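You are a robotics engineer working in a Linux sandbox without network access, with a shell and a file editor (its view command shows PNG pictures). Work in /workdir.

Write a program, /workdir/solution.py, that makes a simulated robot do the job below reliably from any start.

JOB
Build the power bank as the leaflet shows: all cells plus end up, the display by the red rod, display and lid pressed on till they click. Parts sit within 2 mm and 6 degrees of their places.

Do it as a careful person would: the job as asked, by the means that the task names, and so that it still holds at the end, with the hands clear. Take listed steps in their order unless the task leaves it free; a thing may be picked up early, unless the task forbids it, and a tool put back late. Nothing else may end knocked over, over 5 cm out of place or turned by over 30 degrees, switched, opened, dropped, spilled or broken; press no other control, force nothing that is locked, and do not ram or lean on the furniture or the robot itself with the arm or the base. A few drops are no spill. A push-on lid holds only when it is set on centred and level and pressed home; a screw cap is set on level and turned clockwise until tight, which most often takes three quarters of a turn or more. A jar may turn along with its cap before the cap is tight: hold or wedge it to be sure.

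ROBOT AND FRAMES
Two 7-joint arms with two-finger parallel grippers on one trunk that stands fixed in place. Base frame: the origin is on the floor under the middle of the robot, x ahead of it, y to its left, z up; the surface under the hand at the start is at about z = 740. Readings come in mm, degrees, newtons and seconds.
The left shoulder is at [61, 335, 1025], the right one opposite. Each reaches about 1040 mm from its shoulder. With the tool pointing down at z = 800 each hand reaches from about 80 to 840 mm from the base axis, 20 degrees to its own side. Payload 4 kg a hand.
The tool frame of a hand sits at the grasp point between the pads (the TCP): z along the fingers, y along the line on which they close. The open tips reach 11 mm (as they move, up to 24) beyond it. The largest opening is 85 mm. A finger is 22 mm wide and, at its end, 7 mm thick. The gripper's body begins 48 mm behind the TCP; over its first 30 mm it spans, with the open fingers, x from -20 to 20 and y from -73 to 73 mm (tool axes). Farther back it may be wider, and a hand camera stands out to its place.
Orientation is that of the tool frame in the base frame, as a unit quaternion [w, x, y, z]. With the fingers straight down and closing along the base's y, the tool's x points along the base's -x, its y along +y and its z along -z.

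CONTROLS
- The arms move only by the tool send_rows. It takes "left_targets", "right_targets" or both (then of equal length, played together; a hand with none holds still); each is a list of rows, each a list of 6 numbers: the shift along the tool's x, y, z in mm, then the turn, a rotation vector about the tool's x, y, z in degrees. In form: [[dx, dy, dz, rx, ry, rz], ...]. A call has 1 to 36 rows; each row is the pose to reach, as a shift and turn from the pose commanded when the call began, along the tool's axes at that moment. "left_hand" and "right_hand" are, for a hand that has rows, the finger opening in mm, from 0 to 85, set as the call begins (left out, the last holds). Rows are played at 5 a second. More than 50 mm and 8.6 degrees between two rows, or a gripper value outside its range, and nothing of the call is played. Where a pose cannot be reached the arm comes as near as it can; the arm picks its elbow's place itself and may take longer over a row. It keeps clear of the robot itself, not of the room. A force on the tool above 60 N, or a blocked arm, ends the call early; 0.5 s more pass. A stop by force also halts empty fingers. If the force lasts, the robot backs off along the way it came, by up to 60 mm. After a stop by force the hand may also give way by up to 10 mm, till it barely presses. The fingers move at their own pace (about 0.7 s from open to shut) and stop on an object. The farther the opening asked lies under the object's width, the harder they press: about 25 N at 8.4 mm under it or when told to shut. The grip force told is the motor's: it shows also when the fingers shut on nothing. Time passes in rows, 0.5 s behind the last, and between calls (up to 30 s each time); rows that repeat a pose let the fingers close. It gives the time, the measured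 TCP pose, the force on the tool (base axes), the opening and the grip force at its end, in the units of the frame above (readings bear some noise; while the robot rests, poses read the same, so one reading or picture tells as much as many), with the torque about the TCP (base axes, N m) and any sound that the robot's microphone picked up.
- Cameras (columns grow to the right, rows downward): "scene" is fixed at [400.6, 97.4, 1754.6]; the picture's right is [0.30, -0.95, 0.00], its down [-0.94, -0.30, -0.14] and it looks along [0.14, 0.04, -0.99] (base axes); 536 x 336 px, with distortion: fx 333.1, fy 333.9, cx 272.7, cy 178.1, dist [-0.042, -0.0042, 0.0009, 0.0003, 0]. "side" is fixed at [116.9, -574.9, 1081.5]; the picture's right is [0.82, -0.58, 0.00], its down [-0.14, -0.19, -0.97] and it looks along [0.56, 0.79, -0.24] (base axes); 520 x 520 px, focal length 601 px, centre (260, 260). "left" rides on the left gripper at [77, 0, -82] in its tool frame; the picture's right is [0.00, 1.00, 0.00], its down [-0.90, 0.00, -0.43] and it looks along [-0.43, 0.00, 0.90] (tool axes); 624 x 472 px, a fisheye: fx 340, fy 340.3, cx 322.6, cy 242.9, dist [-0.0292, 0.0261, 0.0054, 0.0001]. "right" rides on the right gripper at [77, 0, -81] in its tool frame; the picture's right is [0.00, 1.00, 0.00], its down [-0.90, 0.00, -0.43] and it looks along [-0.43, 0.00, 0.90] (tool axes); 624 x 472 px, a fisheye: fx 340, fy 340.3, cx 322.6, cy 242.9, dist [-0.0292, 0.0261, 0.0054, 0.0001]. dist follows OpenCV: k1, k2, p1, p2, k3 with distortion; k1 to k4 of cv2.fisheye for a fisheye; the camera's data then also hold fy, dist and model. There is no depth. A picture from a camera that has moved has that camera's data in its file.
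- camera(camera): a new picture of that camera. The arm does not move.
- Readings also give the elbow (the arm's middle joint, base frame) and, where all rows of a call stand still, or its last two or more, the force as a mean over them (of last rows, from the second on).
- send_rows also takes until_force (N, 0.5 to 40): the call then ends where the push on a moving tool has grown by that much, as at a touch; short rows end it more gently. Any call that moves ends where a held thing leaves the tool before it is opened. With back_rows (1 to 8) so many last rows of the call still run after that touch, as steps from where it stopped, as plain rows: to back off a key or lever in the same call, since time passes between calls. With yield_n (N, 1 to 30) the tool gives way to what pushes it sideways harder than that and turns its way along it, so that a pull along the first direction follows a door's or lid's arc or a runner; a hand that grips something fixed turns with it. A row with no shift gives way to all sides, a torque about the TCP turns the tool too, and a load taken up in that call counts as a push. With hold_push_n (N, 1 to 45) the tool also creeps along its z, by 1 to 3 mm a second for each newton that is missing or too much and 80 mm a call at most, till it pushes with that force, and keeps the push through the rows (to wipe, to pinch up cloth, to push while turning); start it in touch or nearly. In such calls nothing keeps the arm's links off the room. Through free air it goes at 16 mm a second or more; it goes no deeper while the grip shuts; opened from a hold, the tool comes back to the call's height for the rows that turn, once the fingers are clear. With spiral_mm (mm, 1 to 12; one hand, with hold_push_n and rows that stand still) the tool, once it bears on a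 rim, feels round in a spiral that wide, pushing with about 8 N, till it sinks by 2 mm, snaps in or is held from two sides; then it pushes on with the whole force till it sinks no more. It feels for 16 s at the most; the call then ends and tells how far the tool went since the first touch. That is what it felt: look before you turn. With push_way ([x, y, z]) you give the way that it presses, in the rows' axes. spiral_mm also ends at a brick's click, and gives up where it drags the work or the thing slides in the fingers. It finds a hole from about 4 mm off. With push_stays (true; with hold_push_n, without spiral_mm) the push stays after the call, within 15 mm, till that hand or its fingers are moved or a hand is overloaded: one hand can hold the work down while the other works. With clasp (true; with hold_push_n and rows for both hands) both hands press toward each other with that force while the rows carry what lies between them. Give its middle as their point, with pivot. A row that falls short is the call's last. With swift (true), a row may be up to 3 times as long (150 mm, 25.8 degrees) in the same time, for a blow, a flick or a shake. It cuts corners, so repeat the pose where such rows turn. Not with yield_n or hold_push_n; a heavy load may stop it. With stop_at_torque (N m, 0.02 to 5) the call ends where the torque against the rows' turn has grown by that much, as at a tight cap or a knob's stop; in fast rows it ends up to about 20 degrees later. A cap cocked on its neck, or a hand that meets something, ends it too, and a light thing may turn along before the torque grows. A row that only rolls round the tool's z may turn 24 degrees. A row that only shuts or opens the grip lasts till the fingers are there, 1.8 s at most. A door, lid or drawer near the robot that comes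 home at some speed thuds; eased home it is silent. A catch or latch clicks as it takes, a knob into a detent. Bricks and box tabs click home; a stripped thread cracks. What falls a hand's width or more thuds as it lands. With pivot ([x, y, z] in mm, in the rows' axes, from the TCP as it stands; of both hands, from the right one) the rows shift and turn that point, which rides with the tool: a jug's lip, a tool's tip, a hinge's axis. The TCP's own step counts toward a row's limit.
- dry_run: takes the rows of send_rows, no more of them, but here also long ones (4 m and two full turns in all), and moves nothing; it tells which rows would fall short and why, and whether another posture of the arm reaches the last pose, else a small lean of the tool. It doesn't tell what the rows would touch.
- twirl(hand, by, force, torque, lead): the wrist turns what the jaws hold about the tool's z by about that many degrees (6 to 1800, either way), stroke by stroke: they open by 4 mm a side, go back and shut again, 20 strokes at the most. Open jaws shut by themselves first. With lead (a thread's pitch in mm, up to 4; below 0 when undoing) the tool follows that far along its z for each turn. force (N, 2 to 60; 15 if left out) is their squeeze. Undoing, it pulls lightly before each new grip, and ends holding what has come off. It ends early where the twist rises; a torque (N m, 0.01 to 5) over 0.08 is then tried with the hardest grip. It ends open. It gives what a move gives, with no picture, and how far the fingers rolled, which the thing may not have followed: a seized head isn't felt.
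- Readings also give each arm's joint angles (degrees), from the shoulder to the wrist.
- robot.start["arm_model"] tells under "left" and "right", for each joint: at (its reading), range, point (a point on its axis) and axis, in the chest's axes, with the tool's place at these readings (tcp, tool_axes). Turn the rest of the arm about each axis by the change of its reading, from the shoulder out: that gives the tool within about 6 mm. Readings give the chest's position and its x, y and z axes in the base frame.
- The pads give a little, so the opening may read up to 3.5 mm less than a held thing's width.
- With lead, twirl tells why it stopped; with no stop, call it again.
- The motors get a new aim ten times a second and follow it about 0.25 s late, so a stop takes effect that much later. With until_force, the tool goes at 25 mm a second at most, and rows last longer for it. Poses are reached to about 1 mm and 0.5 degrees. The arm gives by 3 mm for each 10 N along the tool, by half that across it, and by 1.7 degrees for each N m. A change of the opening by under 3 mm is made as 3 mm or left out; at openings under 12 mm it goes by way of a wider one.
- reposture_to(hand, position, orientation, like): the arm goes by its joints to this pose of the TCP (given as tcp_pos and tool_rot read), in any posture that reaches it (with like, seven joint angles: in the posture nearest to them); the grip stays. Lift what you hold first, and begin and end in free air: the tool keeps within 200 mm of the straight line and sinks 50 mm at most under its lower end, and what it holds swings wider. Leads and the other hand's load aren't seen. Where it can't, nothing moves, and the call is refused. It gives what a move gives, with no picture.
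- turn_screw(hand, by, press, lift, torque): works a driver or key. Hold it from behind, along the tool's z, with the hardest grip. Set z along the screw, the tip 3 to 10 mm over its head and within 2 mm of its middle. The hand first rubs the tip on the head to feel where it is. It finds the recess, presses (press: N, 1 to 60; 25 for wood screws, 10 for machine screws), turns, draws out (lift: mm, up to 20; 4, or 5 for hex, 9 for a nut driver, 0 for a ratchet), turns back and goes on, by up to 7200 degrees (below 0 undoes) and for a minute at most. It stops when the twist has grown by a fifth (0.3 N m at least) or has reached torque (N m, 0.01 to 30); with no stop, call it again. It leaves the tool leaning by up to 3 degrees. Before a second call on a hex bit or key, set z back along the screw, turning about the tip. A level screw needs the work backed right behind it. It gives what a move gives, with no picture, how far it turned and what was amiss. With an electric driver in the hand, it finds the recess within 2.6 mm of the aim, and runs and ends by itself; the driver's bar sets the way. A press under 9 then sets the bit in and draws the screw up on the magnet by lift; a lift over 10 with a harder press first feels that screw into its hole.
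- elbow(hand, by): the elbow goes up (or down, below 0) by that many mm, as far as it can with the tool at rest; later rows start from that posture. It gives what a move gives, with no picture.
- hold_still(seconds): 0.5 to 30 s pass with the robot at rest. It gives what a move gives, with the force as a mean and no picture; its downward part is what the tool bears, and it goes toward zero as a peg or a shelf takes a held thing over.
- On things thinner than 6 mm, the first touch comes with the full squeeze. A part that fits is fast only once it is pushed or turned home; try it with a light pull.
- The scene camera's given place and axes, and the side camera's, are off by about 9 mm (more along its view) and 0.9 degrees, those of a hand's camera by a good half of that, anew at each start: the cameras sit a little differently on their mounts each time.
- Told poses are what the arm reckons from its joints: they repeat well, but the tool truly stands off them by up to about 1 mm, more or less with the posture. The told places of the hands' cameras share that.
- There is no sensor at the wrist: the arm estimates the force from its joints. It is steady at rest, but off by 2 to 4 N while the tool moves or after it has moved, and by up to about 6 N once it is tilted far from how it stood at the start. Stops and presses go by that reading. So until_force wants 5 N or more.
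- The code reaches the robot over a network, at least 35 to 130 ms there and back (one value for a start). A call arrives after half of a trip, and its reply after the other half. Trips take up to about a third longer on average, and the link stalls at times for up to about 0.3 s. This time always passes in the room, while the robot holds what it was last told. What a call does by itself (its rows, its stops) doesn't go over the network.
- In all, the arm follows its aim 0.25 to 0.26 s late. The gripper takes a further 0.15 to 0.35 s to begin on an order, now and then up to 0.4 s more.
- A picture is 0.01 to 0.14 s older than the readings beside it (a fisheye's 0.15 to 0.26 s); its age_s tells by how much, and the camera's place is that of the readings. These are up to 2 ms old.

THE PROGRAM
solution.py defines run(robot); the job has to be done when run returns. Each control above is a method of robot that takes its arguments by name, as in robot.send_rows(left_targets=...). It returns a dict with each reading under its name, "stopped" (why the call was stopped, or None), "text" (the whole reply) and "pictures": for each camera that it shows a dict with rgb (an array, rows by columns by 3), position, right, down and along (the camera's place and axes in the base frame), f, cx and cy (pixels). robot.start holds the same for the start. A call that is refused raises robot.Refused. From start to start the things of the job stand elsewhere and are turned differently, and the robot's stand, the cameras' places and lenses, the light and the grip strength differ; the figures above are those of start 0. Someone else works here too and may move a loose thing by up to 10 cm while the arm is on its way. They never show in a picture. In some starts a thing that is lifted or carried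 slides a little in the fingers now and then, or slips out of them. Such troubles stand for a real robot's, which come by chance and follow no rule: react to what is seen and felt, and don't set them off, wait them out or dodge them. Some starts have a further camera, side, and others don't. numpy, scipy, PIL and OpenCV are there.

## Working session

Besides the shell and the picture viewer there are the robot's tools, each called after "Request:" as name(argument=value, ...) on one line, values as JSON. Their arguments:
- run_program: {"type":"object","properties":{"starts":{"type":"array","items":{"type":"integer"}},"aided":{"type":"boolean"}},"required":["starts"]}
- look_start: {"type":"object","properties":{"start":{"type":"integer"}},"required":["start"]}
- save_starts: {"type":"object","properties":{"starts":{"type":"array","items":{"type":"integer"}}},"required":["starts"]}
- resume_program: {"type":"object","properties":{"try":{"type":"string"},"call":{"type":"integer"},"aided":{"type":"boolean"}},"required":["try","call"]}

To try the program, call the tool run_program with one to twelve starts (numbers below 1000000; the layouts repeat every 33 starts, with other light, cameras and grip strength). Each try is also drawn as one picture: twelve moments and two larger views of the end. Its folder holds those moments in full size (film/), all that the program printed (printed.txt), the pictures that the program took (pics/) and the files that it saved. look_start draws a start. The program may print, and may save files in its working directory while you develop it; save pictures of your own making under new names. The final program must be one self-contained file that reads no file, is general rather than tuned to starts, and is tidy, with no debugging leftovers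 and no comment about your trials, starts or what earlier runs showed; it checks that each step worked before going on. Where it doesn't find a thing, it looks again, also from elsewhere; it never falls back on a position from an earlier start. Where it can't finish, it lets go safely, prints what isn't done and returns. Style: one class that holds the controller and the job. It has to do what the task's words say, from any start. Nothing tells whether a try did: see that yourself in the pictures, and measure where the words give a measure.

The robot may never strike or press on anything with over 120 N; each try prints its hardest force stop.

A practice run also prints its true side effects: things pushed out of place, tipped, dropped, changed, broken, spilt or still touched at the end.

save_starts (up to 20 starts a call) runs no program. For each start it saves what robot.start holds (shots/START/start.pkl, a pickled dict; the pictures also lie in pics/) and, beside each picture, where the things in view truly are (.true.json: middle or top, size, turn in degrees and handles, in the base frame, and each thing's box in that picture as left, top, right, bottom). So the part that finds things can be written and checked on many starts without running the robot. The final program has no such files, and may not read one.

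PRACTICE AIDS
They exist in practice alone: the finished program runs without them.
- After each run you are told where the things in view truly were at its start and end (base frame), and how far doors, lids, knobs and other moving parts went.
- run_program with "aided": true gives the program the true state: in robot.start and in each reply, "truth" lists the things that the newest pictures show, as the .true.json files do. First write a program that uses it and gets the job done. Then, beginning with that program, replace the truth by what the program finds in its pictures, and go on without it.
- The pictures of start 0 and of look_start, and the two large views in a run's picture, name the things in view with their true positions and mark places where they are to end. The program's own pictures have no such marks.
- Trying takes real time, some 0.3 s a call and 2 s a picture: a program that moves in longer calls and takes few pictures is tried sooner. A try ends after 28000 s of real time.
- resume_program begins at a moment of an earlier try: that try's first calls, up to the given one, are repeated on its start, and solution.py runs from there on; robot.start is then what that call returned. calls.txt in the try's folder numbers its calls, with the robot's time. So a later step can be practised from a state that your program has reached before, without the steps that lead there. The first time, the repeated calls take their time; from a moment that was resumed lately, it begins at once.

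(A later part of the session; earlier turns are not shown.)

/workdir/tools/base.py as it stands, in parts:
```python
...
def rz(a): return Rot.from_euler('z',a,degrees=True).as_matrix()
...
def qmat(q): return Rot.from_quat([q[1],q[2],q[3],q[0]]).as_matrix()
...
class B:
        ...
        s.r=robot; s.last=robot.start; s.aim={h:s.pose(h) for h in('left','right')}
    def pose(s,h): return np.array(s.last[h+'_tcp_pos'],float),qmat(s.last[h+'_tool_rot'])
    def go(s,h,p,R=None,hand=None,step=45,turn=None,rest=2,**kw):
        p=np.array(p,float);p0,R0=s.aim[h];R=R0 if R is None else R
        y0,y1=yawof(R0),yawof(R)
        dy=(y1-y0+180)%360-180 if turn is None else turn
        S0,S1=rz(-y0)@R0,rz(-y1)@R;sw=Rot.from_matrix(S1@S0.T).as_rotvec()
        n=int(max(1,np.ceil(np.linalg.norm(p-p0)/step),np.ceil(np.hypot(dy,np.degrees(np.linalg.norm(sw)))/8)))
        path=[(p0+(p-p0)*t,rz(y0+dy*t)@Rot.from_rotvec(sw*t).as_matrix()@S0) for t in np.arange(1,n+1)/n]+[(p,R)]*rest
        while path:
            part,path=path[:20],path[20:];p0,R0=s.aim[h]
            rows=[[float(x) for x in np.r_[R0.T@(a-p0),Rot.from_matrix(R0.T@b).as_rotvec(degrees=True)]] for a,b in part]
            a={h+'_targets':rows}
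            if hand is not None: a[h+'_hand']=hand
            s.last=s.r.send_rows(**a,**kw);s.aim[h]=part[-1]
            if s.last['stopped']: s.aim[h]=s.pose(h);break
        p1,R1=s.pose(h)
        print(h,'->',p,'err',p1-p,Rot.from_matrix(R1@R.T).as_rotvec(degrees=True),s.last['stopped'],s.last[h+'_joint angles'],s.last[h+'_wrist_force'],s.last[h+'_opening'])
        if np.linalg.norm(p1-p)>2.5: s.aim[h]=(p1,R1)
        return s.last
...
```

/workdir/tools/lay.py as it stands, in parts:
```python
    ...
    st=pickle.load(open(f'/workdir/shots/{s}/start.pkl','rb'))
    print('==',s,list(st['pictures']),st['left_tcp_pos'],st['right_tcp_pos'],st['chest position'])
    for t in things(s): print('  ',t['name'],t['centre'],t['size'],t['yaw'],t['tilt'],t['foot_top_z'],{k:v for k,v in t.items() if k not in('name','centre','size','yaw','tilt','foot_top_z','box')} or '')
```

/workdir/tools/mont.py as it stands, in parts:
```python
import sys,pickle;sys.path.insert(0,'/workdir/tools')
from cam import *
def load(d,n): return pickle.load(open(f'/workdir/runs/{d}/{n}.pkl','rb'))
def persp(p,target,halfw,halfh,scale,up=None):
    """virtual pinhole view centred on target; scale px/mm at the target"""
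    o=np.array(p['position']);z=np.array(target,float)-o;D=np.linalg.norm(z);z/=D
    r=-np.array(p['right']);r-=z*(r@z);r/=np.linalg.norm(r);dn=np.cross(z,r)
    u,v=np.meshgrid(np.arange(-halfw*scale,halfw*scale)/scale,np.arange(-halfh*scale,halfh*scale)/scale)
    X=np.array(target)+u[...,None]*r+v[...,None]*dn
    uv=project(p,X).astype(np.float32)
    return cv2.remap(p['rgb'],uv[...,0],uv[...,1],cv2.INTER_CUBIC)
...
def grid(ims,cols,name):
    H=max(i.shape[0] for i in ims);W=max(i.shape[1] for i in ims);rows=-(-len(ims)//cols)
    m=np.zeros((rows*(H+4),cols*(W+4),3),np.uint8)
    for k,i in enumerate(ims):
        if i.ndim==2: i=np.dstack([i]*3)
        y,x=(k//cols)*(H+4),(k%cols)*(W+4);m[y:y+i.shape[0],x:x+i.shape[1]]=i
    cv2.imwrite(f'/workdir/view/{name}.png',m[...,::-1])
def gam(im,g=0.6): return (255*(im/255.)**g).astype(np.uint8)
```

Request:
run_program(starts=[0,1,7], aided=true)

```text
start 0: the program ran to its end; ended at 138 s after 116 calls; force stops 0; side effects: none; picture: runs/007_start0/film.png
truly, at the start (base frame, mm): green spring board middle [680.0, -85.0, 755.0], turned -90.0 degrees; tall grey cell holder middle [742.0, 414.0, 755.0], turned 160.0 degrees; purple cell middle [468.0, -30.0, 778.0], turned 18.0 degrees; purple cell middle [510.0, -85.0, 778.0], turned -90.0 degrees; purple cell middle [508.0, -174.0, 778.0], turned -111.0 degrees; purple cell middle [565.0, -30.0, 778.0], turned -90.0 degrees; purple cell middle [565.0, -85.0, 778.0], turned -90.0 degrees; purple cell middle [565.0, -140.0, 778.0], turned -90.0 degrees; white cell holder middle [580.0, 345.0, 752.0], turned -90.0 degrees; blue control board middle [673.0, 40.0, 753.0], turned 159.0 degrees; orange button middle [645.0, 91.0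, 751.0], turned 166.0 degrees; aluminium sleeve middle [730.0, 292.0, 790.0], turned -133.0 degrees; charge display middle [760.0, -113.0, 750.0], turned 109.0 degrees; black port lid middle [482.0, 420.0, 750.0], turned -23.0 degrees; black end cap middle [570.0, 130.0, 795.0], turned -90.0 degrees; green job board middle [625.0, 130.0, 759.0], turned -90.0 degrees
truly, at the end (base frame, mm): green spring board middle [680.0, -85.0, 755.0], turned -90.0 degrees; tall grey cell holder middle [742.0, 414.0, 755.0], turned 160.0 degrees; purple cell middle [468.0, -30.0, 778.0], turned 18.0 degrees; purple cell middle [510.0, -85.0, 778.0], turned -90.0 degrees; purple cell middle [508.0, -174.0, 778.0], turned -111.0 degrees; purple cell middle [565.0, -30.0, 778.0], turned -90.0 degrees; purple cell middle [565.0, -85.0, 778.0], turned -90.0 degrees; purple cell middle [565.0, -140.0, 778.0], turned -90.0 degrees; white cell holder middle [580.0, 345.0, 752.0], turned -90.0 degrees; blue control board middle [673.0, 40.0, 753.0], turned 159.0 degrees; orange button middle [645.0, 91.0, 751.0], turned 166.0 degrees; aluminium sleeve middle [730.0, 292.0, 790.0], turned -133.0 degrees; charge display middle [760.0, -113.0, 750.0], turned 109.0 degrees; black port lid middle [482.0, 420.0, 750.0], turned -23.0 degrees; black end cap middle [570.0, 130.0, 795.0], turned -90.0 degrees; white usb lead middle [487.0, 603.0, 742.0]
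  10. 950.] err [ 0.   0.1 -0.1] [ 0.  0. -0.] None [30.4, 43.0, -10.3, 61.4, 7.2, 76.3, 50.3] [-1.2, 0.9, 0.8] 85.3
right -> [570.  50. 930.] err [ 0.1 -0.3 -0.2] [ 0.  0. -0.] None [33.0, 51.3, -9.7, 48.4, 7.7, 80.8, 49.6] [-2.2, -0.1, 0.1] 85.3
right -> [520.  50. 900.] err [-0.2 -0.1  0. ] [ 0.  0. -0.] None [34.7, 46.4, -10.1, 64.1, 7.8, 70.1, 45.6] [-1.1, -0.8, 0.0] 85.3
right -> [570.  70. 900.] err [-0.9 -1.2 -0.8] [ 0.05 -0.2   0.28] None [44.0, 76.9, -53.0, 3.2, 67.6, 114.9, 48.4] [-2.1, -0.6, 1.0] 85.3
right -> [510.  60. 930.] err [ 0.  -0.1  0.2] [0.02 0.26 0.13] None [18.3, 55.8, -58.6, 60.3, 45.0, 84.5, -21.3] [-0.1, 1.4, 1.1] 85.3
right -> [510.  60. 900.] err [ 0.6  0.1 -0.1] [-0.    0.11 -0.11] None [20.4, 54.4, -48.9, 63.4, 38.7, 77.5, -64.0] [-0.7, 1.0, 1.0] 85.3
right -> [510.  60. 900.] err [0.3 0.2 0.3] [-0.04 -0.15  0.23] None [25.3, 44.4, -41.6, 84.2, 53.8, 59.3, -83.6] [-0.8, 2.0, -0.5] 85.3
right -> [510.  60. 930.] err [-0.1 -0.1  0. ] [ 0.06 -0.15 -0.03] None [23.8, 49.9, -40.2, 61.0, 30.4, 78.5, -104.0] [-3.5, -0.8, -0.1] 85.3
right -> [540.  90. 920.] err [-0.1 -0.3 -0.6] [-0.08  0.08 -0.08] None [30.8, 54.5, -29.5, 48.4, 23.9, 81.8, -142.7] [-1.9, -1.9, 0.9] 85.3
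right -> [540. 110. 920.] err [ 0.1 -6.5  0.2] [ 8.42 -0.19 -0.12] None [46.7, 73.2, -19.7, 4.9, 31.4, 114.2, -134.6] [-1.0, -0.3, 0.5] 85.3
right -> [ 330. -200.  950.] err [ 0.5 -0.5  1.1] [-0.11  0.11  0.23] None [-34.2, 20.3, -74.9, 117.9, 23.0, 58.9, -52.0] [-0.5, -0.3, 0.7] 85.3
right -> [ 300. -200.  850.] err [ 0.3 -1.   1.8] [-0.11  0.07 -0.01] None [3.1, 15.4, -41.9, 144.1, 58.8, 24.0, -97.5] [-0.4, 0.2, -0.2] 85.3
right -> [ 300. -200.  850.] err [ 0.3 -0.9  1.8] [-0.11  0.07 -0.01] None [3.1, 15.4, -42.0, 144.1, 58.8, 24.0, -97.5] [-0.4, 0.2, -0.2] 85.3
right -> [ 300. -200.  850.] err [ 0.3 -0.9  1.8] [-0.11  0.07 -0.01] None [3.1, 15.4, -42.0, 144.1, 58.8, 24.0, -97.5] [-0.2, 0.2, -0.2] 60.1
right -> [ 300. -200.  850.] err [ 0.3 -1.   1.8] [-0.11  0.07 -0.01] None [3.1, 15.4, -42.0, 144.1, 58.8, 24.0, -97.5] [-0.4, 0.2, -0.1] 40.0
right -> [ 300. -200.  850.] err [ 0.3 -0.9  1.8] [-0.11  0.07 -0.01] None [3.1, 15.4, -42.0, 144.1, 58.8, 24.0, -97.5] [-0.5, 0.2, -0.1] 25.2
right -> [ 300. -200.  850.] err [ 0.3 -0.9  1.8] [-0.11  0.07 -0.01] None [3.1, 15.4, -42.0, 144.1, 58.8, 24.0, -97.5] [-0.4, 0.1, -0.2] 12.0
right -> [ 300. -200.  850.] err [ 0.3 -0.9  1.8] [-0.11  0.07 -0.01] None [3.1, 15.4, -42.0, 144.1, 58.8, 24.0, -97.5] [-0.4, 0.1, -0.1] 0.0

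start 1: the program ran to its end; ended at 136 s after 116 calls; force stops 0; side effects: none; picture: runs/007_start1/film.png
truly, at the start (base frame, mm): green spring board middle [680.0, -85.0, 755.0], turned -90.0 degrees; tall grey cell holder middle [654.0, 309.0, 755.0], turned -79.0 degrees; purple cell middle [478.0, -34.0, 778.0], turned 93.0 degrees; purple cell middle [485.0, -79.0, 778.0], turned 47.0 degrees; purple cell middle [532.0, -243.0, 749.0], turned 1.0 degrees; purple cell middle [565.0, -30.0, 778.0], turned -90.0 degrees; purple cell middle [565.0, -85.0, 778.0], turned -90.0 degrees; purple cell middle [565.0, -140.0, 778.0], turned -90.0 degrees; white cell holder middle [580.0, 345.0, 752.0], turned -90.0 degrees; blue control board middle [671.0, 162.0, 753.0], turned 5.0 degrees; orange button middle [703.0, 90.0, 751.0], turned 136.0 degrees; aluminium sleeve middle [710.0, 345.0, 790.0], turned -90.0 degrees; charge display middle [770.0, -139.0, 750.0], turned 42.0 degrees; black port lid middle [476.0, 350.0, 750.0], turned 140.0 degrees; black end cap middle [570.0, 130.0, 795.0], turned -90.0 degrees; green job board middle [625.0, 130.0, 759.0], turned -90.0 degrees
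truly, at the end (base frame, mm): green spring board middle [680.0, -85.0, 755.0], turned -90.0 degrees; tall grey cell holder middle [654.0, 309.0, 755.0], turned -79.0 degrees; purple cell middle [478.0, -34.0, 778.0], turned 93.0 degrees; purple cell middle [485.0, -79.0, 778.0], turned 47.0 degrees; purple cell middle [532.0, -243.0, 749.0], turned 1.0 degrees; purple cell middle [565.0, -30.0, 778.0], turned -90.0 degrees; purple cell middle [565.0, -85.0, 778.0], turned -90.0 degrees; purple cell middle [565.0, -140.0, 778.0], turned -90.0 degrees; white cell holder middle [580.0, 345.0, 752.0], turned -90.0 degrees; blue control board middle [671.0, 162.0, 753.0], turned 5.0 degrees; orange button middle [703.0, 90.0, 751.0], turned 136.0 degrees; aluminium sleeve middle [710.0, 345.0, 790.0], turned -90.0 degrees; charge display middle [770.0, -139.0, 750.0], turned 42.0 degrees; black port lid middle [476.0, 350.0, 750.0], turned 140.0 degrees; black end cap middle [570.0, 130.0, 795.0], turned -90.0 degrees; white usb lead middle [487.0, 603.0, 742.0]
0.7] 85.1
right -> [540.  10. 950.] err [-0.4  0.8  0. ] [ 0.   -0.16  0.16] None [30.9, 42.8, -9.5, 61.6, 6.7, 76.0, 50.7] [0.9, -1.1, 0.1] 85.1
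right -> [570.  50. 930.] err [-0.3 -0.4 -0.1] [ 0.   -0.16  0.16] None [33.3, 51.0, -8.9, 48.8, 7.1, 80.4, 50.1] [0.6, -0.2, 0.8] 85.1
right -> [520.  50. 900.] err [-0.3  0.   0.5] [ 0.   -0.16  0.16] None [35.1, 46.2, -9.4, 64.4, 7.3, 69.8, 46.1] [1.1, -0.5, 0.7] 85.1
right -> [570.  70. 900.] err [-0.5 -1.   0.1] [ 0.29 -0.33 -0.02] None [43.4, 76.5, -53.3, 4.7, 67.3, 114.5, 47.3] [1.1, 0.9, 0.7] 85.1
right -> [510.  60. 930.] err [-0.5 -0.1  0.2] [-0.06 -0.15 -0.08] None [18.8, 55.0, -56.7, 60.8, 43.7, 83.5, -21.2] [0.1, 0.5, 0.4] 85.1
right -> [510.  60. 900.] err [0.4 0.4 0.1] [-0.11 -0.    0.11] None [21.1, 53.8, -47.0, 63.3, 37.3, 77.0, -63.1] [2.2, 0.2, 0.7] 85.1
right -> [510.  60. 900.] err [0.3 0.2 0.2] [-0.25  0.19  0.07] None [26.1, 44.0, -40.1, 83.8, 52.3, 59.0, -82.6] [-0.3, -0.4, 0.4] 85.1
right -> [510.  60. 930.] err [0.3 0.  0.5] [-0.11  0.04  0.23] None [24.4, 49.7, -38.6, 60.5, 29.0, 78.5, -102.9] [0.5, -0.2, 1.2] 85.1
right -> [540.  90. 920.] err [-0.3  0.   0.6] [ 0.08 -0.08  0.08] None [31.3, 54.0, -27.8, 48.6, 22.4, 81.3, -141.9] [0.5, 0.4, -0.5] 85.1
right -> [540. 110. 920.] err [ 0.  -6.6  0.3] [ 8.17 -0.13 -0.22] None [47.1, 74.2, -17.8, 2.3, 30.0, 115.6, -133.7] [1.5, 0.0, 1.4] 85.1
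right -> [ 330. -200.  950.] err [ 0.7 -1.2 -0.4] [0.23 0.11 0.46] None [-34.8, 21.0, -75.7, 118.1, 23.7, 58.7, -52.2] [0.9, 0.1, 1.5] 85.1
right -> [ 300. -200.  850.] err [ 1.1 -1.2 -0.1] [0.34 0.05 0.04] None [0.1, 16.6, -45.2, 144.4, 62.3, 24.6, -100.8] [0.2, -1.0, 1.5] 85.1
right -> [ 300. -200.  850.] err [ 1.2 -1.1 -0.1] [0.34 0.05 0.04] None [0.1, 16.6, -45.3, 144.4, 62.3, 24.6, -100.8] [0.2, -1.0, 1.5] 85.1
right -> [ 300. -200.  850.] err [ 1.2 -1.1 -0.1] [0.34 0.05 0.04] None [0.1, 16.6, -45.3, 144.4, 62.3, 24.6, -100.8] [0.3, -1.1, 1.5] 60.1
right -> [ 300. -200.  850.] err [ 1.2 -1.1 -0.1] [0.34 0.05 0.04] None [0.1, 16.6, -45.3, 144.4, 62.3, 24.6, -100.8] [0.4, -1.0, 1.5] 40.0
right -> [ 300. -200.  850.] err [ 1.2 -1.1 -0.1] [0.34 0.05 0.04] None [0.1, 16.6, -45.3, 144.4, 62.3, 24.6, -100.8] [0.1, -1.0, 1.6] 25.3
right -> [ 300. -200.  850.] err [ 1.2 -1.1 -0.1] [0.34 0.05 0.04] None [0.1, 16.6, -45.3, 144.4, 62.3, 24.6, -100.8] [0.4, -1.0, 1.6] 12.1
right -> [ 300. -200.  850.] err [ 1.2 -1.1 -0.1] [0.34 0.05 0.04] None [0.1, 16.6, -45.3, 144.4, 62.3, 24.6, -100.8] [0.3, -1.1, 1.4] 0.0

start 7: the program ran to its end; ended at 134 s after 116 calls; force stops 0; side effects: none; picture: runs/007_start7/film.png
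truly, at the start (base frame, mm): green spring board middle [730.0, -85.0, 755.0], turned -90.0 degrees; tall grey cell holder middle [690.0, 345.0, 755.0], turned -90.0 degrees; purple cell middle [576.0, 3.0, 778.0], turned 99.0 degrees; purple cell middle [560.0, -85.0, 778.0], turned -90.0 degrees; purple cell middle [560.0, -140.0, 778.0], turned -90.0 degrees; purple cell middle [615.0, -30.0, 778.0], turned -90.0 degrees; purple cell middle [615.0, -85.0, 778.0], turned -90.0 degrees; purple cell middle [615.0, -140.0, 778.0], turned -90.0 degrees; white cell holder middle [630.0, 345.0, 752.0], turned -90.0 degrees; blue control board middle [736.0, 76.0, 753.0], turned 52.0 degrees; orange button middle [676.0, -229.0, 745.0], turned -138.0 degrees; aluminium sleeve middle [679.0, 235.0, 790.0], turned -1.0 degrees; charge display middle [813.0, -144.0, 750.0], turned 5.0 degrees; black port lid middle [521.0, 404.0, 750.0], turned 21.0 degrees; black end cap middle [620.0, 130.0, 795.0], turned -90.0 degrees; green job board middle [675.0, 130.0, 759.0], turned -90.0 degrees
truly, at the end (base frame, mm): green spring board middle [730.0, -85.0, 755.0], turned -90.0 degrees; tall grey cell holder middle [690.0, 345.0, 755.0], turned -90.0 degrees; purple cell middle [576.0, 3.0, 778.0], turned 99.0 degrees; purple cell middle [560.0, -85.0, 778.0], turned -90.0 degrees; purple cell middle [560.0, -140.0, 778.0], turned -90.0 degrees; purple cell middle [615.0, -30.0, 778.0], turned -90.0 degrees; purple cell middle [615.0, -85.0, 778.0], turned -90.0 degrees; purple cell middle [615.0, -140.0, 778.0], turned -90.0 degrees; white cell holder middle [630.0, 345.0, 752.0], turned -90.0 degrees; blue control board middle [736.0, 76.0, 753.0], turned 52.0 degrees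; orange button middle [676.0, -229.0, 745.0], turned -138.0 degrees; aluminium sleeve middle [679.0, 235.0, 790.0], turned -1.0 degrees; charge display middle [813.0, -144.0, 750.0], turned 5.0 degrees; black port lid middle [521.0, 404.0, 750.0], turned 21.0 degrees; black end cap middle [620.0, 130.0, 795.0], turned -90.0 degrees; white usb lead middle [537.0, 603.0, 742.0]
0.2] [ 0.08  0.08 -0.16] None [21.4, 52.5, -32.1, 47.5, 24.9, 85.1, 45.3] [-0.5, 0.3, -0.2] 85.2
right -> [620.  50. 930.] err [-0.3 -0.8 -0.4] [ 0.08  0.08 -0.16] None [27.4, 61.7, -30.1, 30.1, 26.1, 91.6, 47.9] [-0.2, -0.1, -0.1] 85.2
right -> [570.  50. 900.] err [ 0.1 -0.8  0.5] [ 0.16  0.   -0.16] None [24.5, 55.5, -33.0, 51.4, 27.0, 79.1, 39.7] [0.2, 0.7, -1.4] 85.2
right -> [620.  70. 900.] err [-17.7  -7.2  -0.4] [6.93 0.12 0.23] None [39.8, 75.2, -23.9, 3.5, 34.1, 110.1, 51.8] [-0.7, -0.4, -1.5] 85.2
right -> [560.  60. 930.] err [ 0.4 -1.  -0.1] [-0.27 -0.24 -0.33] None [29.6, 52.4, -23.0, 48.7, 18.6, 81.7, -2.3] [1.1, -0.3, 0.3] 85.2
right -> [560.  60. 900.] err [0.6 0.2 0.1] [ 0.   -0.11 -0.34] None [32.7, 52.4, -13.2, 52.3, 10.9, 76.2, -43.8] [0.3, 0.2, -0.5] 85.2
right -> [560.  60. 900.] err [ 0.5 -0.3  0.3] [-0.05 -0.15 -0.36] None [42.3, 41.6, -4.3, 76.9, 22.9, 49.4, -58.7] [0.6, -0.8, -1.3] 85.2
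right -> [560.  60. 930.] err [ 0.7 -0.2  0. ] [ 0.02 -0.26 -0.13] None [37.2, 50.3, -1.9, 49.6, 1.7, 79.8, -83.8] [0.7, -0.5, 1.1] 85.2
right -> [590.  90. 920.] err [ 0.3 -0.6 -0.1] [-0.24  0.08 -0.4 ] None [40.0, 59.5, 7.1, 32.0, -6.0, 88.8, -126.6] [0.9, -0.1, -0.8] 85.2
right -> [590. 110. 920.] err [  0.  -13.5   0.1] [16.89 -0.34 -0.01] None [41.8, 73.0, 11.5, 2.1, -4.7, 109.9, -129.4] [1.7, -0.8, -1.8] 85.2
right -> [ 330. -200.  950.] err [-1.1  0.   0.2] [-0.   -0.11 -0.34] None [19.1, 6.1, -7.1, 119.7, 1.0, 54.2, -27.2] [0.7, 1.1, -0.4] 85.2
right -> [ 300. -200.  850.] err [-1.   0.6  0. ] [-0.21  0.05 -0.14] None [24.9, 12.1, -16.7, 145.0, 48.7, 17.9, -87.0] [0.0, -0.9, -0.3] 85.2
right -> [ 300. -200.  850.] err [-0.9  0.7  0.1] [-0.1   0.05 -0.13] None [24.9, 12.1, -16.7, 144.9, 48.7, 17.9, -86.9] [-0.1, -0.8, -0.3] 85.2
right -> [ 300. -200.  850.] err [-0.9  0.7  0.1] [-0.1   0.05 -0.13] None [24.9, 12.1, -16.7, 144.9, 48.7, 17.9, -86.9] [-0.1, -0.8, -0.2] 60.4
right -> [ 300. -200.  850.] err [-0.9  0.7  0.1] [-0.1   0.05 -0.13] None [24.9, 12.1, -16.7, 144.9, 48.7, 17.9, -86.9] [-0.1, -0.7, -0.2] 40.5
right -> [ 300. -200.  850.] err [-0.9  0.7  0.1] [-0.1   0.05 -0.13] None [24.9, 12.1, -16.7, 144.9, 48.7, 17.9, -86.9] [-0.1, -0.7, -0.4] 25.2
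right -> [ 300. -200.  850.] err [-0.8  0.7  0.1] [-0.1   0.05 -0.13] None [24.9, 12.1, -16.7, 144.9, 48.7, 17.9, -86.9] [-0.1, -0.8, -0.3] 12.4
right -> [ 300. -200.  850.] err [-0.9  0.7  0.1] [-0.1   0.05 -0.13] None [24.9, 12.1, -16.7, 144.9, 48.7, 17.9, -86.9] [-0.1, -0.7, -0.3] 0.0
```

```bash
cd /workdir; ls runs; cat runs/$(ls runs | tail -1)/printed.txt | cut -c1-190
```

```text
004_start0
005_start0
006_start0
007_start0
007_start1
007_start7
right -> [ 450. -350. 1050.] err [-0.8  0.  -0.2] [-0.    0.11 -0.  ] None [-51.8, 26.7, -73.3, 91.3, 26.0, 81.3, 156.6] [1.3, 0.6, -0.8] 85.2
left -> [620. 130. 950.] err [-0.1 -0.7  0. ] [ 0.    0.16 -0.16] None [9.9, 45.4, -21.9, 59.0, 15.7, 78.3, 61.2] [0.5, 0.1, 0.0] 85.2
left -> [620. 130. 950.] err [-0.1 -0.6  0.2] [ 0.    0.16 -0.16] None [9.9, 45.3, -21.9, 59.1, 15.7, 78.3, 61.2] [0.4, -0.1, -0.2] 85.2
left -> [660. 130. 900.] err [ 0.  -0.3  0.1] [ 0.    0.16 -0.16] None [10.4, 53.1, -20.7, 52.4, 16.8, 77.0, 63.1] [0.6, 0.6, 0.0] 85.2
left -> [580. 130. 900.] err [-0.2 -0.2 -0.1] [ 0.    0.16 -0.16] None [9.4, 42.7, -21.8, 74.3, 16.0, 66.1, 57.8] [-1.1, -0.2, 1.3] 85.2
left -> [620.  90. 900.] err [-0.7 -0.3 -0.3] [ 0.    0.16 -0.16] None [14.0, 49.5, -20.9, 60.1, 16.5, 73.2, 57.3] [-1.3, 0.3, -0.8] 85.2
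left -> [620. 170. 920.] err [ 0.2 -0.6  0.3] [ 0.05 -0.12 -0.23] None [-11.0, 45.4, -32.6, 72.6, 3.5, 62.4, 76.3] [0.3, 0.1, -0.2] 85.2
left -> [620. 100. 920.] err [-0.1 -0.6 -0.5] [ 0.03  0.17 -0.05] None [26.5, 55.7, -12.8, 45.0, 26.7, 92.1, 53.3] [0.2, -0.3, -0.1] 85.2
left -> [620. 130. 950.] err [ 0.  -0.4  0.2] [-0.04 -0.11 -0.13] None [14.0, 44.0, -12.2, 59.6, 8.6, 77.1, 20.3] [1.4, -1.0, -0.1] 85.2
left -> [620. 130. 900.] err [ 0.3 -0.5  0.4] [ 0.23 -0.   -0.11] None [19.0, 45.6, -1.4, 64.8, 1.2, 69.6, -20.3] [-0.6, 0.5, 0.7] 85.2
left -> [560. 130. 900.] err [ 0.2 -0.2  0.4] [ 0.11 -0.04  0.02] None [27.8, 28.6, 1.3, 101.6, 15.6, 32.7, -38.6] [0.9, 0.4, -0.4] 85.2
left -> [650. 130. 930.] err [-0.5  0.   0. ] [0.03 0.06 0.23] None [15.9, 67.0, -4.8, 16.0, -0.3, 111.3, -18.6] [0.3, -0.4, -0.2] 85.2
left -> [620. 130. 950.] err [ 0.2 -0.1  0.5] [-0.15  0.06  0.03] None [22.3, 43.3, 6.2, 59.8, -4.6, 77.2, -61.8] [0.2, 1.0, -0.3] 85.2
left -> [620. 130. 900.] err [-0.4 -0.1  0.1] [-0.08  0.24  0.08] None [27.3, 45.9, 16.5, 65.3, -12.6, 70.6, -101.5] [0.4, 0.5, 0.5] 85.2
left -> [660. 130. 950.] err [0. 0. 0.] [-0.08  0.24  0.  ] None [24.4, 49.9, 16.7, 47.6, -12.9, 84.0, -102.0] [-0.3, 0.6, -0.9] 85.2
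left -> [620. 100. 920.] err [ 0.3 -0.5  0. ] [-0.21 -0.04 -0.25] None [39.1, 55.3, 24.1, 46.6, -1.4, 88.6, -113.2] [0.7, 0.4, 0.4] 85.2
left -> [620. 160. 920.] err [0.1 0.1 0.4] [ 0.05 -0.09 -0.07] None [10.3, 41.1, 7.2, 73.5, -27.1, 66.2, -83.6] [0.1, -0.5, -0.1] 85.2
left -> [330. 250. 950.] err [-0.6 -0.1 -0.2] [-0.   -0.11  0.23] None [10.4, 3.8, -6.3, 122.4, 0.6, 53.7, -17.3] [0.4, 0.3, -0.3] 85.2
left -> [300. 250. 850.] err [ 4.6 -0.1 15.3] [-0.24  2.26  0.08] None [8.8, 6.6, -16.3, 145.1, 22.7, 18.3, -45.9] [0.0, -0.2, -0.1] 85.2
left -> [304.6 249.9 865.3] err [ 0.1 -0.1  0.2] [0. 0. 0.] None [8.8, 6.6, -16.2, 145.0, 22.6, 18.3, -45.8] [0.2, -0.3, -0.4] 85.2
left -> [304.6 249.9 865.3] err [ 0.2 -0.1  0.2] [0. 0. 0.] None [8.8, 6.6, -16.2, 145.0, 22.6, 18.3, -45.8] [0.1, 0.0, -0.4] 60.4
left -> [304.6 249.9 865.3] err [ 0.1 -0.1  0.2] [0. 0. 0.] None [8.8, 6.6, -16.2, 145.0, 22.6, 18.3, -45.8] [0.1, -0.3, -0.2] 40.5
left -> [304.6 249.9 865.3] err [ 0.2 -0.1  0.2] [0. 0. 0.] None [8.8, 6.6, -16.2, 145.0, 22.6, 18.3, -45.8] [0.2, -0.1, -0.3] 25.2
left -> [304.6 249.9 865.3] err [ 0.1 -0.1  0.2] [0. 0. 0.] None [8.8, 6.6, -16.2, 145.0, 22.6, 18.3, -45.8] [0.0, 0.1, -0.2] 12.4
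left -> [304.6 249.9 865.3] err [ 0.1 -0.1  0.2] [0. 0. 0.] None [8.8, 6.6, -16.2, 145.0, 22.6, 18.3, -45.8] [0.0, 0.0, -0.2] 0.0
left -> [ 450.  350. 1000.] err [-0.2 -0.8  0.5] [0.11 0.11 0.  ] None [-22.0, 15.8, -24.5, 98.4, 7.2, 67.4, -4.5] [-1.6, -0.6, -0.7] 85.2
right -> [590.  10. 950.] err [ 0.2 -0.1 -0.2] [ 0.08  0.08 -0.16] None [21.4, 52.5, -32.1, 47.5, 24.9, 85.1, 45.3] [-0.5, 0.3, -0.2] 85.2
right -> [620.  50. 930.] err [-0.3 -0.8 -0.4] [ 0.08  0.08 -0.16] None [27.4, 61.7, -30.1, 30.1, 26.1, 91.6, 47.9] [-0.2, -0.1, -0.1] 85.2
right -> [570.  50. 900.] err [ 0.1 -0.8  0.5] [ 0.16  0.   -0.16] None [24.5, 55.5, -33.0, 51.4, 27.0, 79.1, 39.7] [0.2, 0.7, -1.4] 85.2
right -> [620.  70. 900.] err [-17.7  -7.2  -0.4] [6.93 0.12 0.23] None [39.8, 75.2, -23.9, 3.5, 34.1, 110.1, 51.8] [-0.7, -0.4, -1.5] 85.2
right -> [560.  60. 930.] err [ 0.4 -1.  -0.1] [-0.27 -0.24 -0.33] None [29.6, 52.4, -23.0, 48.7, 18.6, 81.7, -2.3] [1.1, -0.3, 0.3] 85.2
right -> [560.  60. 900.] err [0.6 0.2 0.1] [ 0.   -0.11 -0.34] None [32.7, 52.4, -13.2, 52.3, 10.9, 76.2, -43.8] [0.3, 0.2, -0.5] 85.2
right -> [560.  60. 900.] err [ 0.5 -0.3  0.3] [-0.05 -0.15 -0.36] None [42.3, 41.6, -4.3, 76.9, 22.9, 49.4, -58.7] [0.6, -0.8, -1.3] 85.2
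right -> [560.  60. 930.] err [ 0.7 -0.2  0. ] [ 0.02 -0.26 -0.13] None [37.2, 50.3, -1.9, 49.6, 1.7, 79.8, -83.8] [0.7, -0.5, 1.1] 85.2
right -> [590.  90. 920.] err [ 0.3 -0.6 -0.1] [-0.24  0.08 -0.4 ] None [40.0, 59.5, 7.1, 32.0, -6.0, 88.8, -126.6] [0.9, -0.1, -0.8] 85.2
right -> [590. 110. 920.] err [  0.  -13.5   0.1] [16.89 -0.34 -0.01] None [41.8, 73.0, 11.5, 2.1, -4.7, 109.9, -129.4] [1.7, -0.8, -1.8] 85.2
right -> [ 330. -200.  950.] err [-1.1  0.   0.2] [-0.   -0.11 -0.34] None [19.1, 6.1, -7.1, 119.7, 1.0, 54.2, -27.2] [0.7, 1.1, -0.4] 85.2
right -> [ 300. -200.  850.] err [-1.   0.6  0. ] [-0.21  0.05 -0.14] None [24.9, 12.1, -16.7, 145.0, 48.7, 17.9, -87.0] [0.0, -0.9, -0.3] 85.2
right -> [ 300. -200.  850.] err [-0.9  0.7  0.1] [-0.1   0.05 -0.13] None [24.9, 12.1, -16.7, 144.9, 48.7, 17.9, -86.9] [-0.1, -0.8, -0.3] 85.2
right -> [ 300. -200.  850.] err [-0.9  0.7  0.1] [-0.1   0.05 -0.13] None [24.9, 12.1, -16.7, 144.9, 48.7, 17.9, -86.9] [-0.1, -0.8, -0.2] 60.4
right -> [ 300. -200.  850.] err [-0.9  0.7  0.1] [-0.1   0.05 -0.13] None [24.9, 12.1, -16.7, 144.9, 48.7, 17.9, -86.9] [-0.1, -0.7, -0.2] 40.5
right -> [ 300. -200.  850.] err [-0.9  0.7  0.1] [-0.1   0.05 -0.13] None [24.9, 12.1, -16.7, 144.9, 48.7, 17.9, -86.9] [-0.1, -0.7, -0.4] 25.2
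right -> [ 300. -200.  850.] err [-0.8  0.7  0.1] [-0.1   0.05 -0.13] None [24.9, 12.1, -16.7, 144.9, 48.7, 17.9, -86.9] [-0.1, -0.8, -0.3] 12.4
right -> [ 300. -200.  850.] err [-0.9  0.7  0.1] [-0.1   0.05 -0.13] None [24.9, 12.1, -16.7, 144.9, 48.7, 17.9, -86.9] [-0.1, -0.7, -0.3] 0.0
```

```bash
cd /workdir; cat > tools/efit.py <<'E'
"""offline edge fitting with free dimensions"""
import sys,pickle,glob;sys.path.insert(0,'/workdir/tools')
import numpy as np, cv2
from scipy.spatial.transform import Rotation as Rot
from base import qmat,rz,ry,rx
from mont import grid,gam
np.set_printoptions(precision=2,suppress=True,linewidth=170)
def T(R=None,p=(0,0,0)):
    M=np.eye(4);M[:3,3]=p
    if R is not None: M[:3,:3]=R
    return M
def twist(v): return T(Rot.from_rotvec(np.radians(v[3:6])).as_matrix(),v[:3])
def ap(M,X): return X@M[:3,:3].T+M[:3,3]
inv=np.linalg.inv
a=np.radians(25.5)
NOM=T(np.array([[0,1,0],[-np.cos(a),0,-np.sin(a)],[-np.sin(a),0,np.cos(a)]]).T,(77,0,-81.5))
def view(f):
    d=pickle.load(open(f,'rb'));p=d['pic'];r=d['read']
    h=d.get('cam') or ('left' if np.linalg.norm(p['position']-r['left_tcp_pos'])<130 else 'right')
    u,_,vt=np.linalg.svd(np.array([p['right'],p['down'],p['along']]).T);Rc=u@vt
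    tool=T(Rc@NOM[:3,:3].T,r[h+'_tcp_pos'])
    return dict(img=cv2.GaussianBlur(p['rgb'].astype(np.float32),(0,0),0.6),rgb=p['rgb'],tool=tool,h=h,K=np.r_[p['f'],p['fy'],p['cx'],p['cy'],p['dist']],open=r[h+'_opening'],campos=p['position'],name=f,Rq=qmat(r[h+'_tool_rot']))
def proj(K,c):
    r=np.hypot(c[:,0],c[:,1])+1e-9;th=np.arctan2(r,c[:,2]);t2=th*th
    s=th*(1+t2*(K[4]+t2*(K[5]+t2*(K[6]+t2*K[7]))))/r
    return np.c_[K[0]*c[:,0]*s+K[2],K[1]*c[:,1]*s+K[3]]
def outline(hx,hy,r,cnt):
    nx,ny,nc=cnt;P=[];N=[]
    for sx,sy,a0 in((1,1,0),(-1,1,90),(-1,-1,180),(1,-1,270)):
        a=np.radians(a0+90*(np.arange(nc)+.5)/nc);n=np.c_[np.cos(a),np.sin(a)]
        P.append(np.array([sx*(hx-r),sy*(hy-r)])+r*n);N.append(n)
        m=nx if a0 in(0,180) else ny
        t=1-2*(np.arange(m)+.5)/max(m,1)
        if a0==0: P.append(np.c_[t*(hx-r),np.full(m,hy)]);N.append(np.tile([0,1.],(m,1)))
        if a0==90: P.append(np.c_[np.full(m,-hx),t*(hy-r)]);N.append(np.tile([-1,0.],(m,1)))
        if a0==180: P.append(np.c_[-t*(hx-r),np.full(m,-hy)]);N.append(np.tile([0,-1.],(m,1)))
        if a0==270: P.append(np.c_[np.full(m,hx),-t*(hy-r)]);N.append(np.tile([1,0.],(m,1)))
    return np.vstack(P),np.vstack(N)
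def counts(pr,sp=1.5):
    cx,cy,hx,hy,r,z0,z1,mode=pr
    return int(2*max(hx-r,0)/sp),int(2*max(hy-r,0)/sp),max(2,int(np.ceil(r*np.pi/2/sp*1.3))),int((z1-z0)/sp)
def edges(shape,eye,cnts,sel=None):
    """mode letters: t top outline, b bottom outline, s silhouette, h hole (top only), o occludes"""
    X=[];D=[];V=[];I=[]
    for k,(pr,cn) in enumerate(zip(shape,cnts)):
        cx,cy,hx,hy,r,z0,z1,mode=pr
        P,N=outline(hx,hy,r,cn[:3]);P=P+[cx,cy];side=np.sum(N*(eye[:2]-P),1)>0
        tan=np.c_[-N[:,1],N[:,0],np.zeros(len(N))]
        if 't' in mode: X.append(np.c_[P,np.full(len(P),z1)]);D.append(tan);V.append((side&('h' not in mode))|(eye[2]>z1));I.append(np.full(len(P),k))
        if 'b' in mode: X.append(np.c_[P,np.full(len(P),z0)]);D.append(tan);V.append((side&('h' not in mode))|(eye[2]<z0));I.append(np.full(len(P),k))
        if 's' in mode:
            z=z0+(z1-z0)*(np.arange(cn[3])+.5)/max(cn[3],1)
            for sx in(1,-1):
              for sy in(1,-1):
                c=np.array([cx+sx*(hx-r),cy+sy*(hy-r)]);v=eye[:2]-c;d=np.linalg.norm(v)
                for sg in(1,-1):
                    an=np.arctan2(v[1],v[0])+sg*np.arccos(min(r/d,1));n=np.array([np.cos(an),np.sin(an)])
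                    X.append(np.c_[np.tile(c+r*n,(len(z),1)),z]);D.append(np.tile([0,0,1.],(len(z),1)));V.append(np.full(len(z),n[0]*sx>0 and n[1]*sy>0 and d>r));I.append(np.full(len(z),k))
    X,D,V,I=np.vstack(X),np.vstack(D),np.concatenate(V),np.concatenate(I)
    if sel is not None: return X[sel]
    for k,pr in enumerate(shape):
        if 'o' in pr[7]:
            cx,cy,hx,hy,r,z0,z1,_=pr
            V&=(I==k)|~hits(X,eye,np.array([cx-hx,cy-hy,z0])+.15,np.array([cx+hx,cy+hy,z1])-.15)
    return X,D,V,I
def hits(X,eye,lo,hi):
    d=eye-X;d=np.where(np.abs(d)<1e-9,1e-9,d);a=(lo-X)/d;b=(hi-X)/d
    t0=np.minimum(a,b).max(1);t1=np.maximum(a,b).min(1)
    return (t0<t1)&(t1>0)&(t0<1)
def fingers_block(v,Xt,eye):
    o=v['open']/2;m=np.zeros(len(Xt),bool)
    tip=np.interp(v['open'],[0,25,50,85],[24,23.6,21,11])
    for s in(1,-1):
        for lo,hi in(((-12.5,o-1,-25),(12.5,o+10,tip+1.5)),((-21,o,-75),(21,o+36,tip-34))):
            lo=np.array(lo,float);hi=np.array(hi,float)
            if s<0: lo[1],hi[1]=-hi[1],-lo[1]
            m|=hits(Xt,eye,lo,hi)
    return m|hits(Xt,eye,np.array([-38,-60,-140.]),np.array([22,60,-46.]))
def measure(img,uv,n,rng):
    s=np.arange(-rng-1,rng+1.01,0.5,dtype=np.float32);t=np.c_[-n[:,1],n[:,0]]
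    prof=0
    for o in(-1,0,1):
        q=(uv+o*t)[:,None,:]+s[None,:,None]*n[:,None,:];q=q.astype(np.float32)
        prof=prof+cv2.remap(img,q[...,0],q[...,1],cv2.INTER_CUBIC,borderMode=cv2.BORDER_REPLICATE)/3
    g=np.linalg.norm(prof[:,2:]-prof[:,:-2],axis=2);s=s[1:-1]
    pk=(g[:,1:-1]>=g[:,:-2])&(g[:,1:-1]>g[:,2:])
    sc=pk*np.sqrt(g[:,1:-1])*np.exp(-.5*(s[1:-1]/(0.7*rng))**2);j=sc.argmax(1)+1;i=np.arange(len(j))
    a,b,c=g[i,j-1],g[i,j],g[i,j+1]
    off=s[j]+.5*np.clip(.5*(a-c)/np.minimum(a-2*b+c,-1e-6),-.5,.5)
    return off,np.where(sc.max(1)>0,b,0)
def solve(views,par,free,model,ranges=(10,8,6,4,3,2,2,2),prior={},verbose=True,fb=True):
    """model(par,view)->list of (shape, T_cam_from_body, block?), K"""
    keys=[(k,i) for k in free for i in range(np.size(par[k]))]
    par={k:np.array(v,float).ravel() for k,v in par.items()};p0={k:v.copy() for k,v in par.items()}
    cache={}
    for rng in ranges:
        J=[];R=[];W=[];info=[]
        for vi,v in enumerate(views):
            bodies,K,mount=model(par,v)
            for bi,(shape,M,blk) in enumerate(bodies):
                cn=cache.setdefault((vi,bi),[counts(p) for p in shape])
                X,D,V,I=edges(shape,inv(M)[:3,3],cn)
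                c=ap(M,X);uv=proj(K,c);V&=(uv[:,0]>6)&(uv[:,0]<617)&(uv[:,1]>6)&(uv[:,1]<465)
                if blk and fb: V&=~fingers_block(v,ap(mount,c),mount[:3,3])
                sel=np.where(V)[0]
                if not len(sel): continue
                uv=uv[sel];t=proj(K,ap(M,X[sel]+.1*D[sel]))-uv;t/=np.linalg.norm(t,axis=1)[:,None];n=np.c_[t[:,1],-t[:,0]]
                off,g=measure(v['img'],uv,n,rng);Jv=[]
                for k,i in keys:
                    q=dict(par);q[k]=par[k].copy();q[k][i]+=1e-3
                    b2,K2,_=model(q,v);s2,M2,_=b2[bi]
                    if s2==shape and np.array_equal(M2,M) and np.array_equal(K,K2): Jv.append(np.zeros(len(sel)));continue
                    X2=X[sel] if s2==shape else edges(s2,inv(M)[:3,3],cn,sel)
                    Jv.append(np.sum((proj(K2,ap(M2,X2))-uv)*n,1)/1e-3)
                J.append(np.array(Jv).T);R.append(off);W.append(np.clip(g/25,0,1)**2);info.append((vi,bi,uv,n,off,g,I[sel]))
        J,R,W=np.vstack(J),np.concatenate(R),np.concatenate(W);dx=np.zeros(len(keys))
        L=np.array([1/np.broadcast_to(prior.get(k,50.),par[k].shape)[i]**2 for k,i in keys]);cur=np.array([par[k][i]-p0[k][i] for k,i in keys])
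        for sig in(rng/2,rng/3,rng/5,rng/6):
            w=W/(1+((R-J@dx)/sig)**2)**2
            H=J.T@(J*w[:,None])+np.diag(L);dx=np.linalg.solve(H,J.T@(w*R)-L*cur)
        for (k,i),d in zip(keys,dx): par[k][i]+=d
    if verbose:
        g=W>.5;print('n',len(R),'mad px',np.median(np.abs((R-J@dx)[g])).round(3),'inl',np.mean(np.abs(R[g])<.6).round(2))
        for k in free: print('  ',k,par[k])
    return par,info
def draw(views,info,name,cols=3,sc=3,idx=None,size=520):
    ims=[]
    for vi,v in enumerate(views):
        if idx is not None and vi not in idx: continue
        rec=[r for r in info if r[0]==vi]
        if not rec: continue
        U=np.vstack([r[2] for r in rec]);lo=np.maximum(U.min(0)-12,0).astype(int);hi=(U.max(0)+12).astype(int)
        im=gam(v['rgb'][lo[1]:hi[1],lo[0]:hi[0]],.7);s=size/max(im.shape[:2]);im=cv2.resize(im,None,fx=s,fy=s,interpolation=cv2.INTER_CUBIC)
        for _,_,uv,n,off,g,_ in rec:
            for u,o,gg in zip(uv,off,g):
                q=(u-lo+.5)*s-.5;cv2.circle(im,(int(round(q[0])),int(round(q[1]))),1,(0,255,0) if abs(o)<.6 and gg>8 else (255,0,0),-1 if s>3 else 0)
        ims.append(im)
    grid(ims,cols,name)
E
cat > tools/m_jig.py <<'E'
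from efit import *
run=sys.argv[1];cap=[float(x) for x in sys.argv[2:4]]
V=[view(f) for f in sorted(glob.glob(f'/workdir/runs/{run}/L*.pkl'))]
for v in V: print(v['tool'][:3,3],v['campos']-ap(v['tool'],NOM[:3,3]),Rot.from_matrix(v['tool'][:3,:3]@v['Rq'].T).as_rotvec(degrees=True))
def model(p,v):
    m=NOM@twist(p['mount']);C=inv(v['tool']@m);d=p['dim'];r=p['rod']
    jig=[(0,0,d[0],d[1],d[2],-d[5],0,'tb'),(0,0,d[3],d[4],.2,-5,0,'th')]
    rods=[(s*r[0],0,r[1],r[1],r[1],8,78,'s') for s in(1,-1)]
    B=T(rz(-90),[cap[0],cap[1],757])
    K=v['K'].copy();K[:2]*=1+p['K'][0]/100;K[2:4]+=p['K'][1:3];K[4]+=p['K'][3]/100
    return [(jig,C@B@twist(p['jig']),1),(rods,C@B@twist(p['cap']),1)],K,m
par=dict(mount=np.zeros(6),jig=np.zeros(6),cap=np.zeros(6),dim=[83.5,25,1.5,73.5,15,11],rod=[65.5,1.5],K=np.zeros(4))
par['mount'][:3]=[float(x) for x in sys.argv[4:7]]
par,info=solve(V,par,['mount','jig'],lambda p,v:(lambda o:([o[0][0]],o[1],o[2]))(model(p,v)),ranges=(20,16,12,8,6,4))
par['cap']=par['jig'].copy()
par,info=solve(V,par,['mount','jig','cap','dim','rod'],model,ranges=(6,4,3,2,2),prior=dict(cap=[9,9,.01,9,9,9]))
draw(V,info,'a',idx=[0,1,4,7,8,12])
par,info=solve(V,par,['mount','jig','cap','dim','rod','K'],model,ranges=(2,2,2),prior=dict(cap=[9,9,.01,9,9,9]))
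E
cd tools; time python3 m_jig.py 007_start0 570 130 0 0 0
```

```text
[570.2 130.1 950.1] [0.07 1.23 0.12] [ 0.09 -0.03  0.02]
[610.  129.6 900.4] [0.17 1.48 0.17] [ 0.06 -0.    0.1 ]
[530.1 130.  900.3] [ 0.14  1.4  -0.01] [ 0.07 -0.15  0.1 ]
[569.9  89.9 900.2] [0.04 1.27 0.37] [ 0.05 -0.16  0.11]
[570.3 169.4 920. ] [0.02 1.49 0.4 ] [ 0.08 -0.12  0.16]
[570.2  99.8 920.7] [-0.02  1.4   0.08] [ 0.12 -0.08  0.06]
[569.4 130.5 949.9] [0.14 1.12 0.09] [0.01 0.   0.12]
[570.  130.1 900.5] [0.25 1.16 0.04] [ 0.14 -0.12  0.06]
[510.  129.6 900.2] [ 0.28  1.53 -0.1 ] [ 0.03 -0.06  0.03]
[600.2 130.5 930. ] [0.02 1.15 0.15] [ 0.09 -0.04  0.09]
[570.  130.1 950.2] [0.22 1.23 0.11] [ 0.1  -0.14 -0.01]
[570.3 129.9 900.7] [ 0.4   1.23 -0.23] [ 0.09 -0.11  0.14]
[609.8 130.5 950.4] [0.39 0.95 0.05] [ 0.11 -0.11  0.13]
[569.9  99.9 920.5] [ 0.38  1.23 -0.2 ] [ 0.1  -0.01  0.07]
[570.2 160.2 920.3] [0.37 0.98 0.13] [ 0.19 -0.04  0.06]
n 9803 mad px 1.029 inl 0.31
   mount [ -9.94 -14.13   1.77  -1.86   1.87   2.23]
   jig [-1.05  0.52 -6.16 11.01  0.26 -2.  ]
n 12178 mad px 0.25 inl 0.72
   mount [-4.59 -5.97  4.93  0.05  0.72 -0.03]
   jig [-0.7   0.42 -1.52  4.06  0.16  0.1 ]
   cap [-3.3  -2.32 -6.16  7.78  2.84 -0.24]
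   dim [82.93 24.57 -0.74 73.13 14.85 -0.02]
   rod [64.15  0.84]
n 11694 mad px 0.206 inl 0.83
   mount [-4.31 -5.54  6.44  0.58  0.82 -0.07]
   jig [-0.59  0.54 -0.38  0.13  0.08  0.16]
   cap [-3.68 -2.26 -6.16  7.91  3.29 -0.3 ]
   dim [82.85 24.34 -0.02 73.28 14.85 -0.08]
   rod [64.02  0.87]
   K [-0.23  0.84 -2.11 -0.11]
real	0m3.107s
user	0m3.833s
sys	0m0.112s
```

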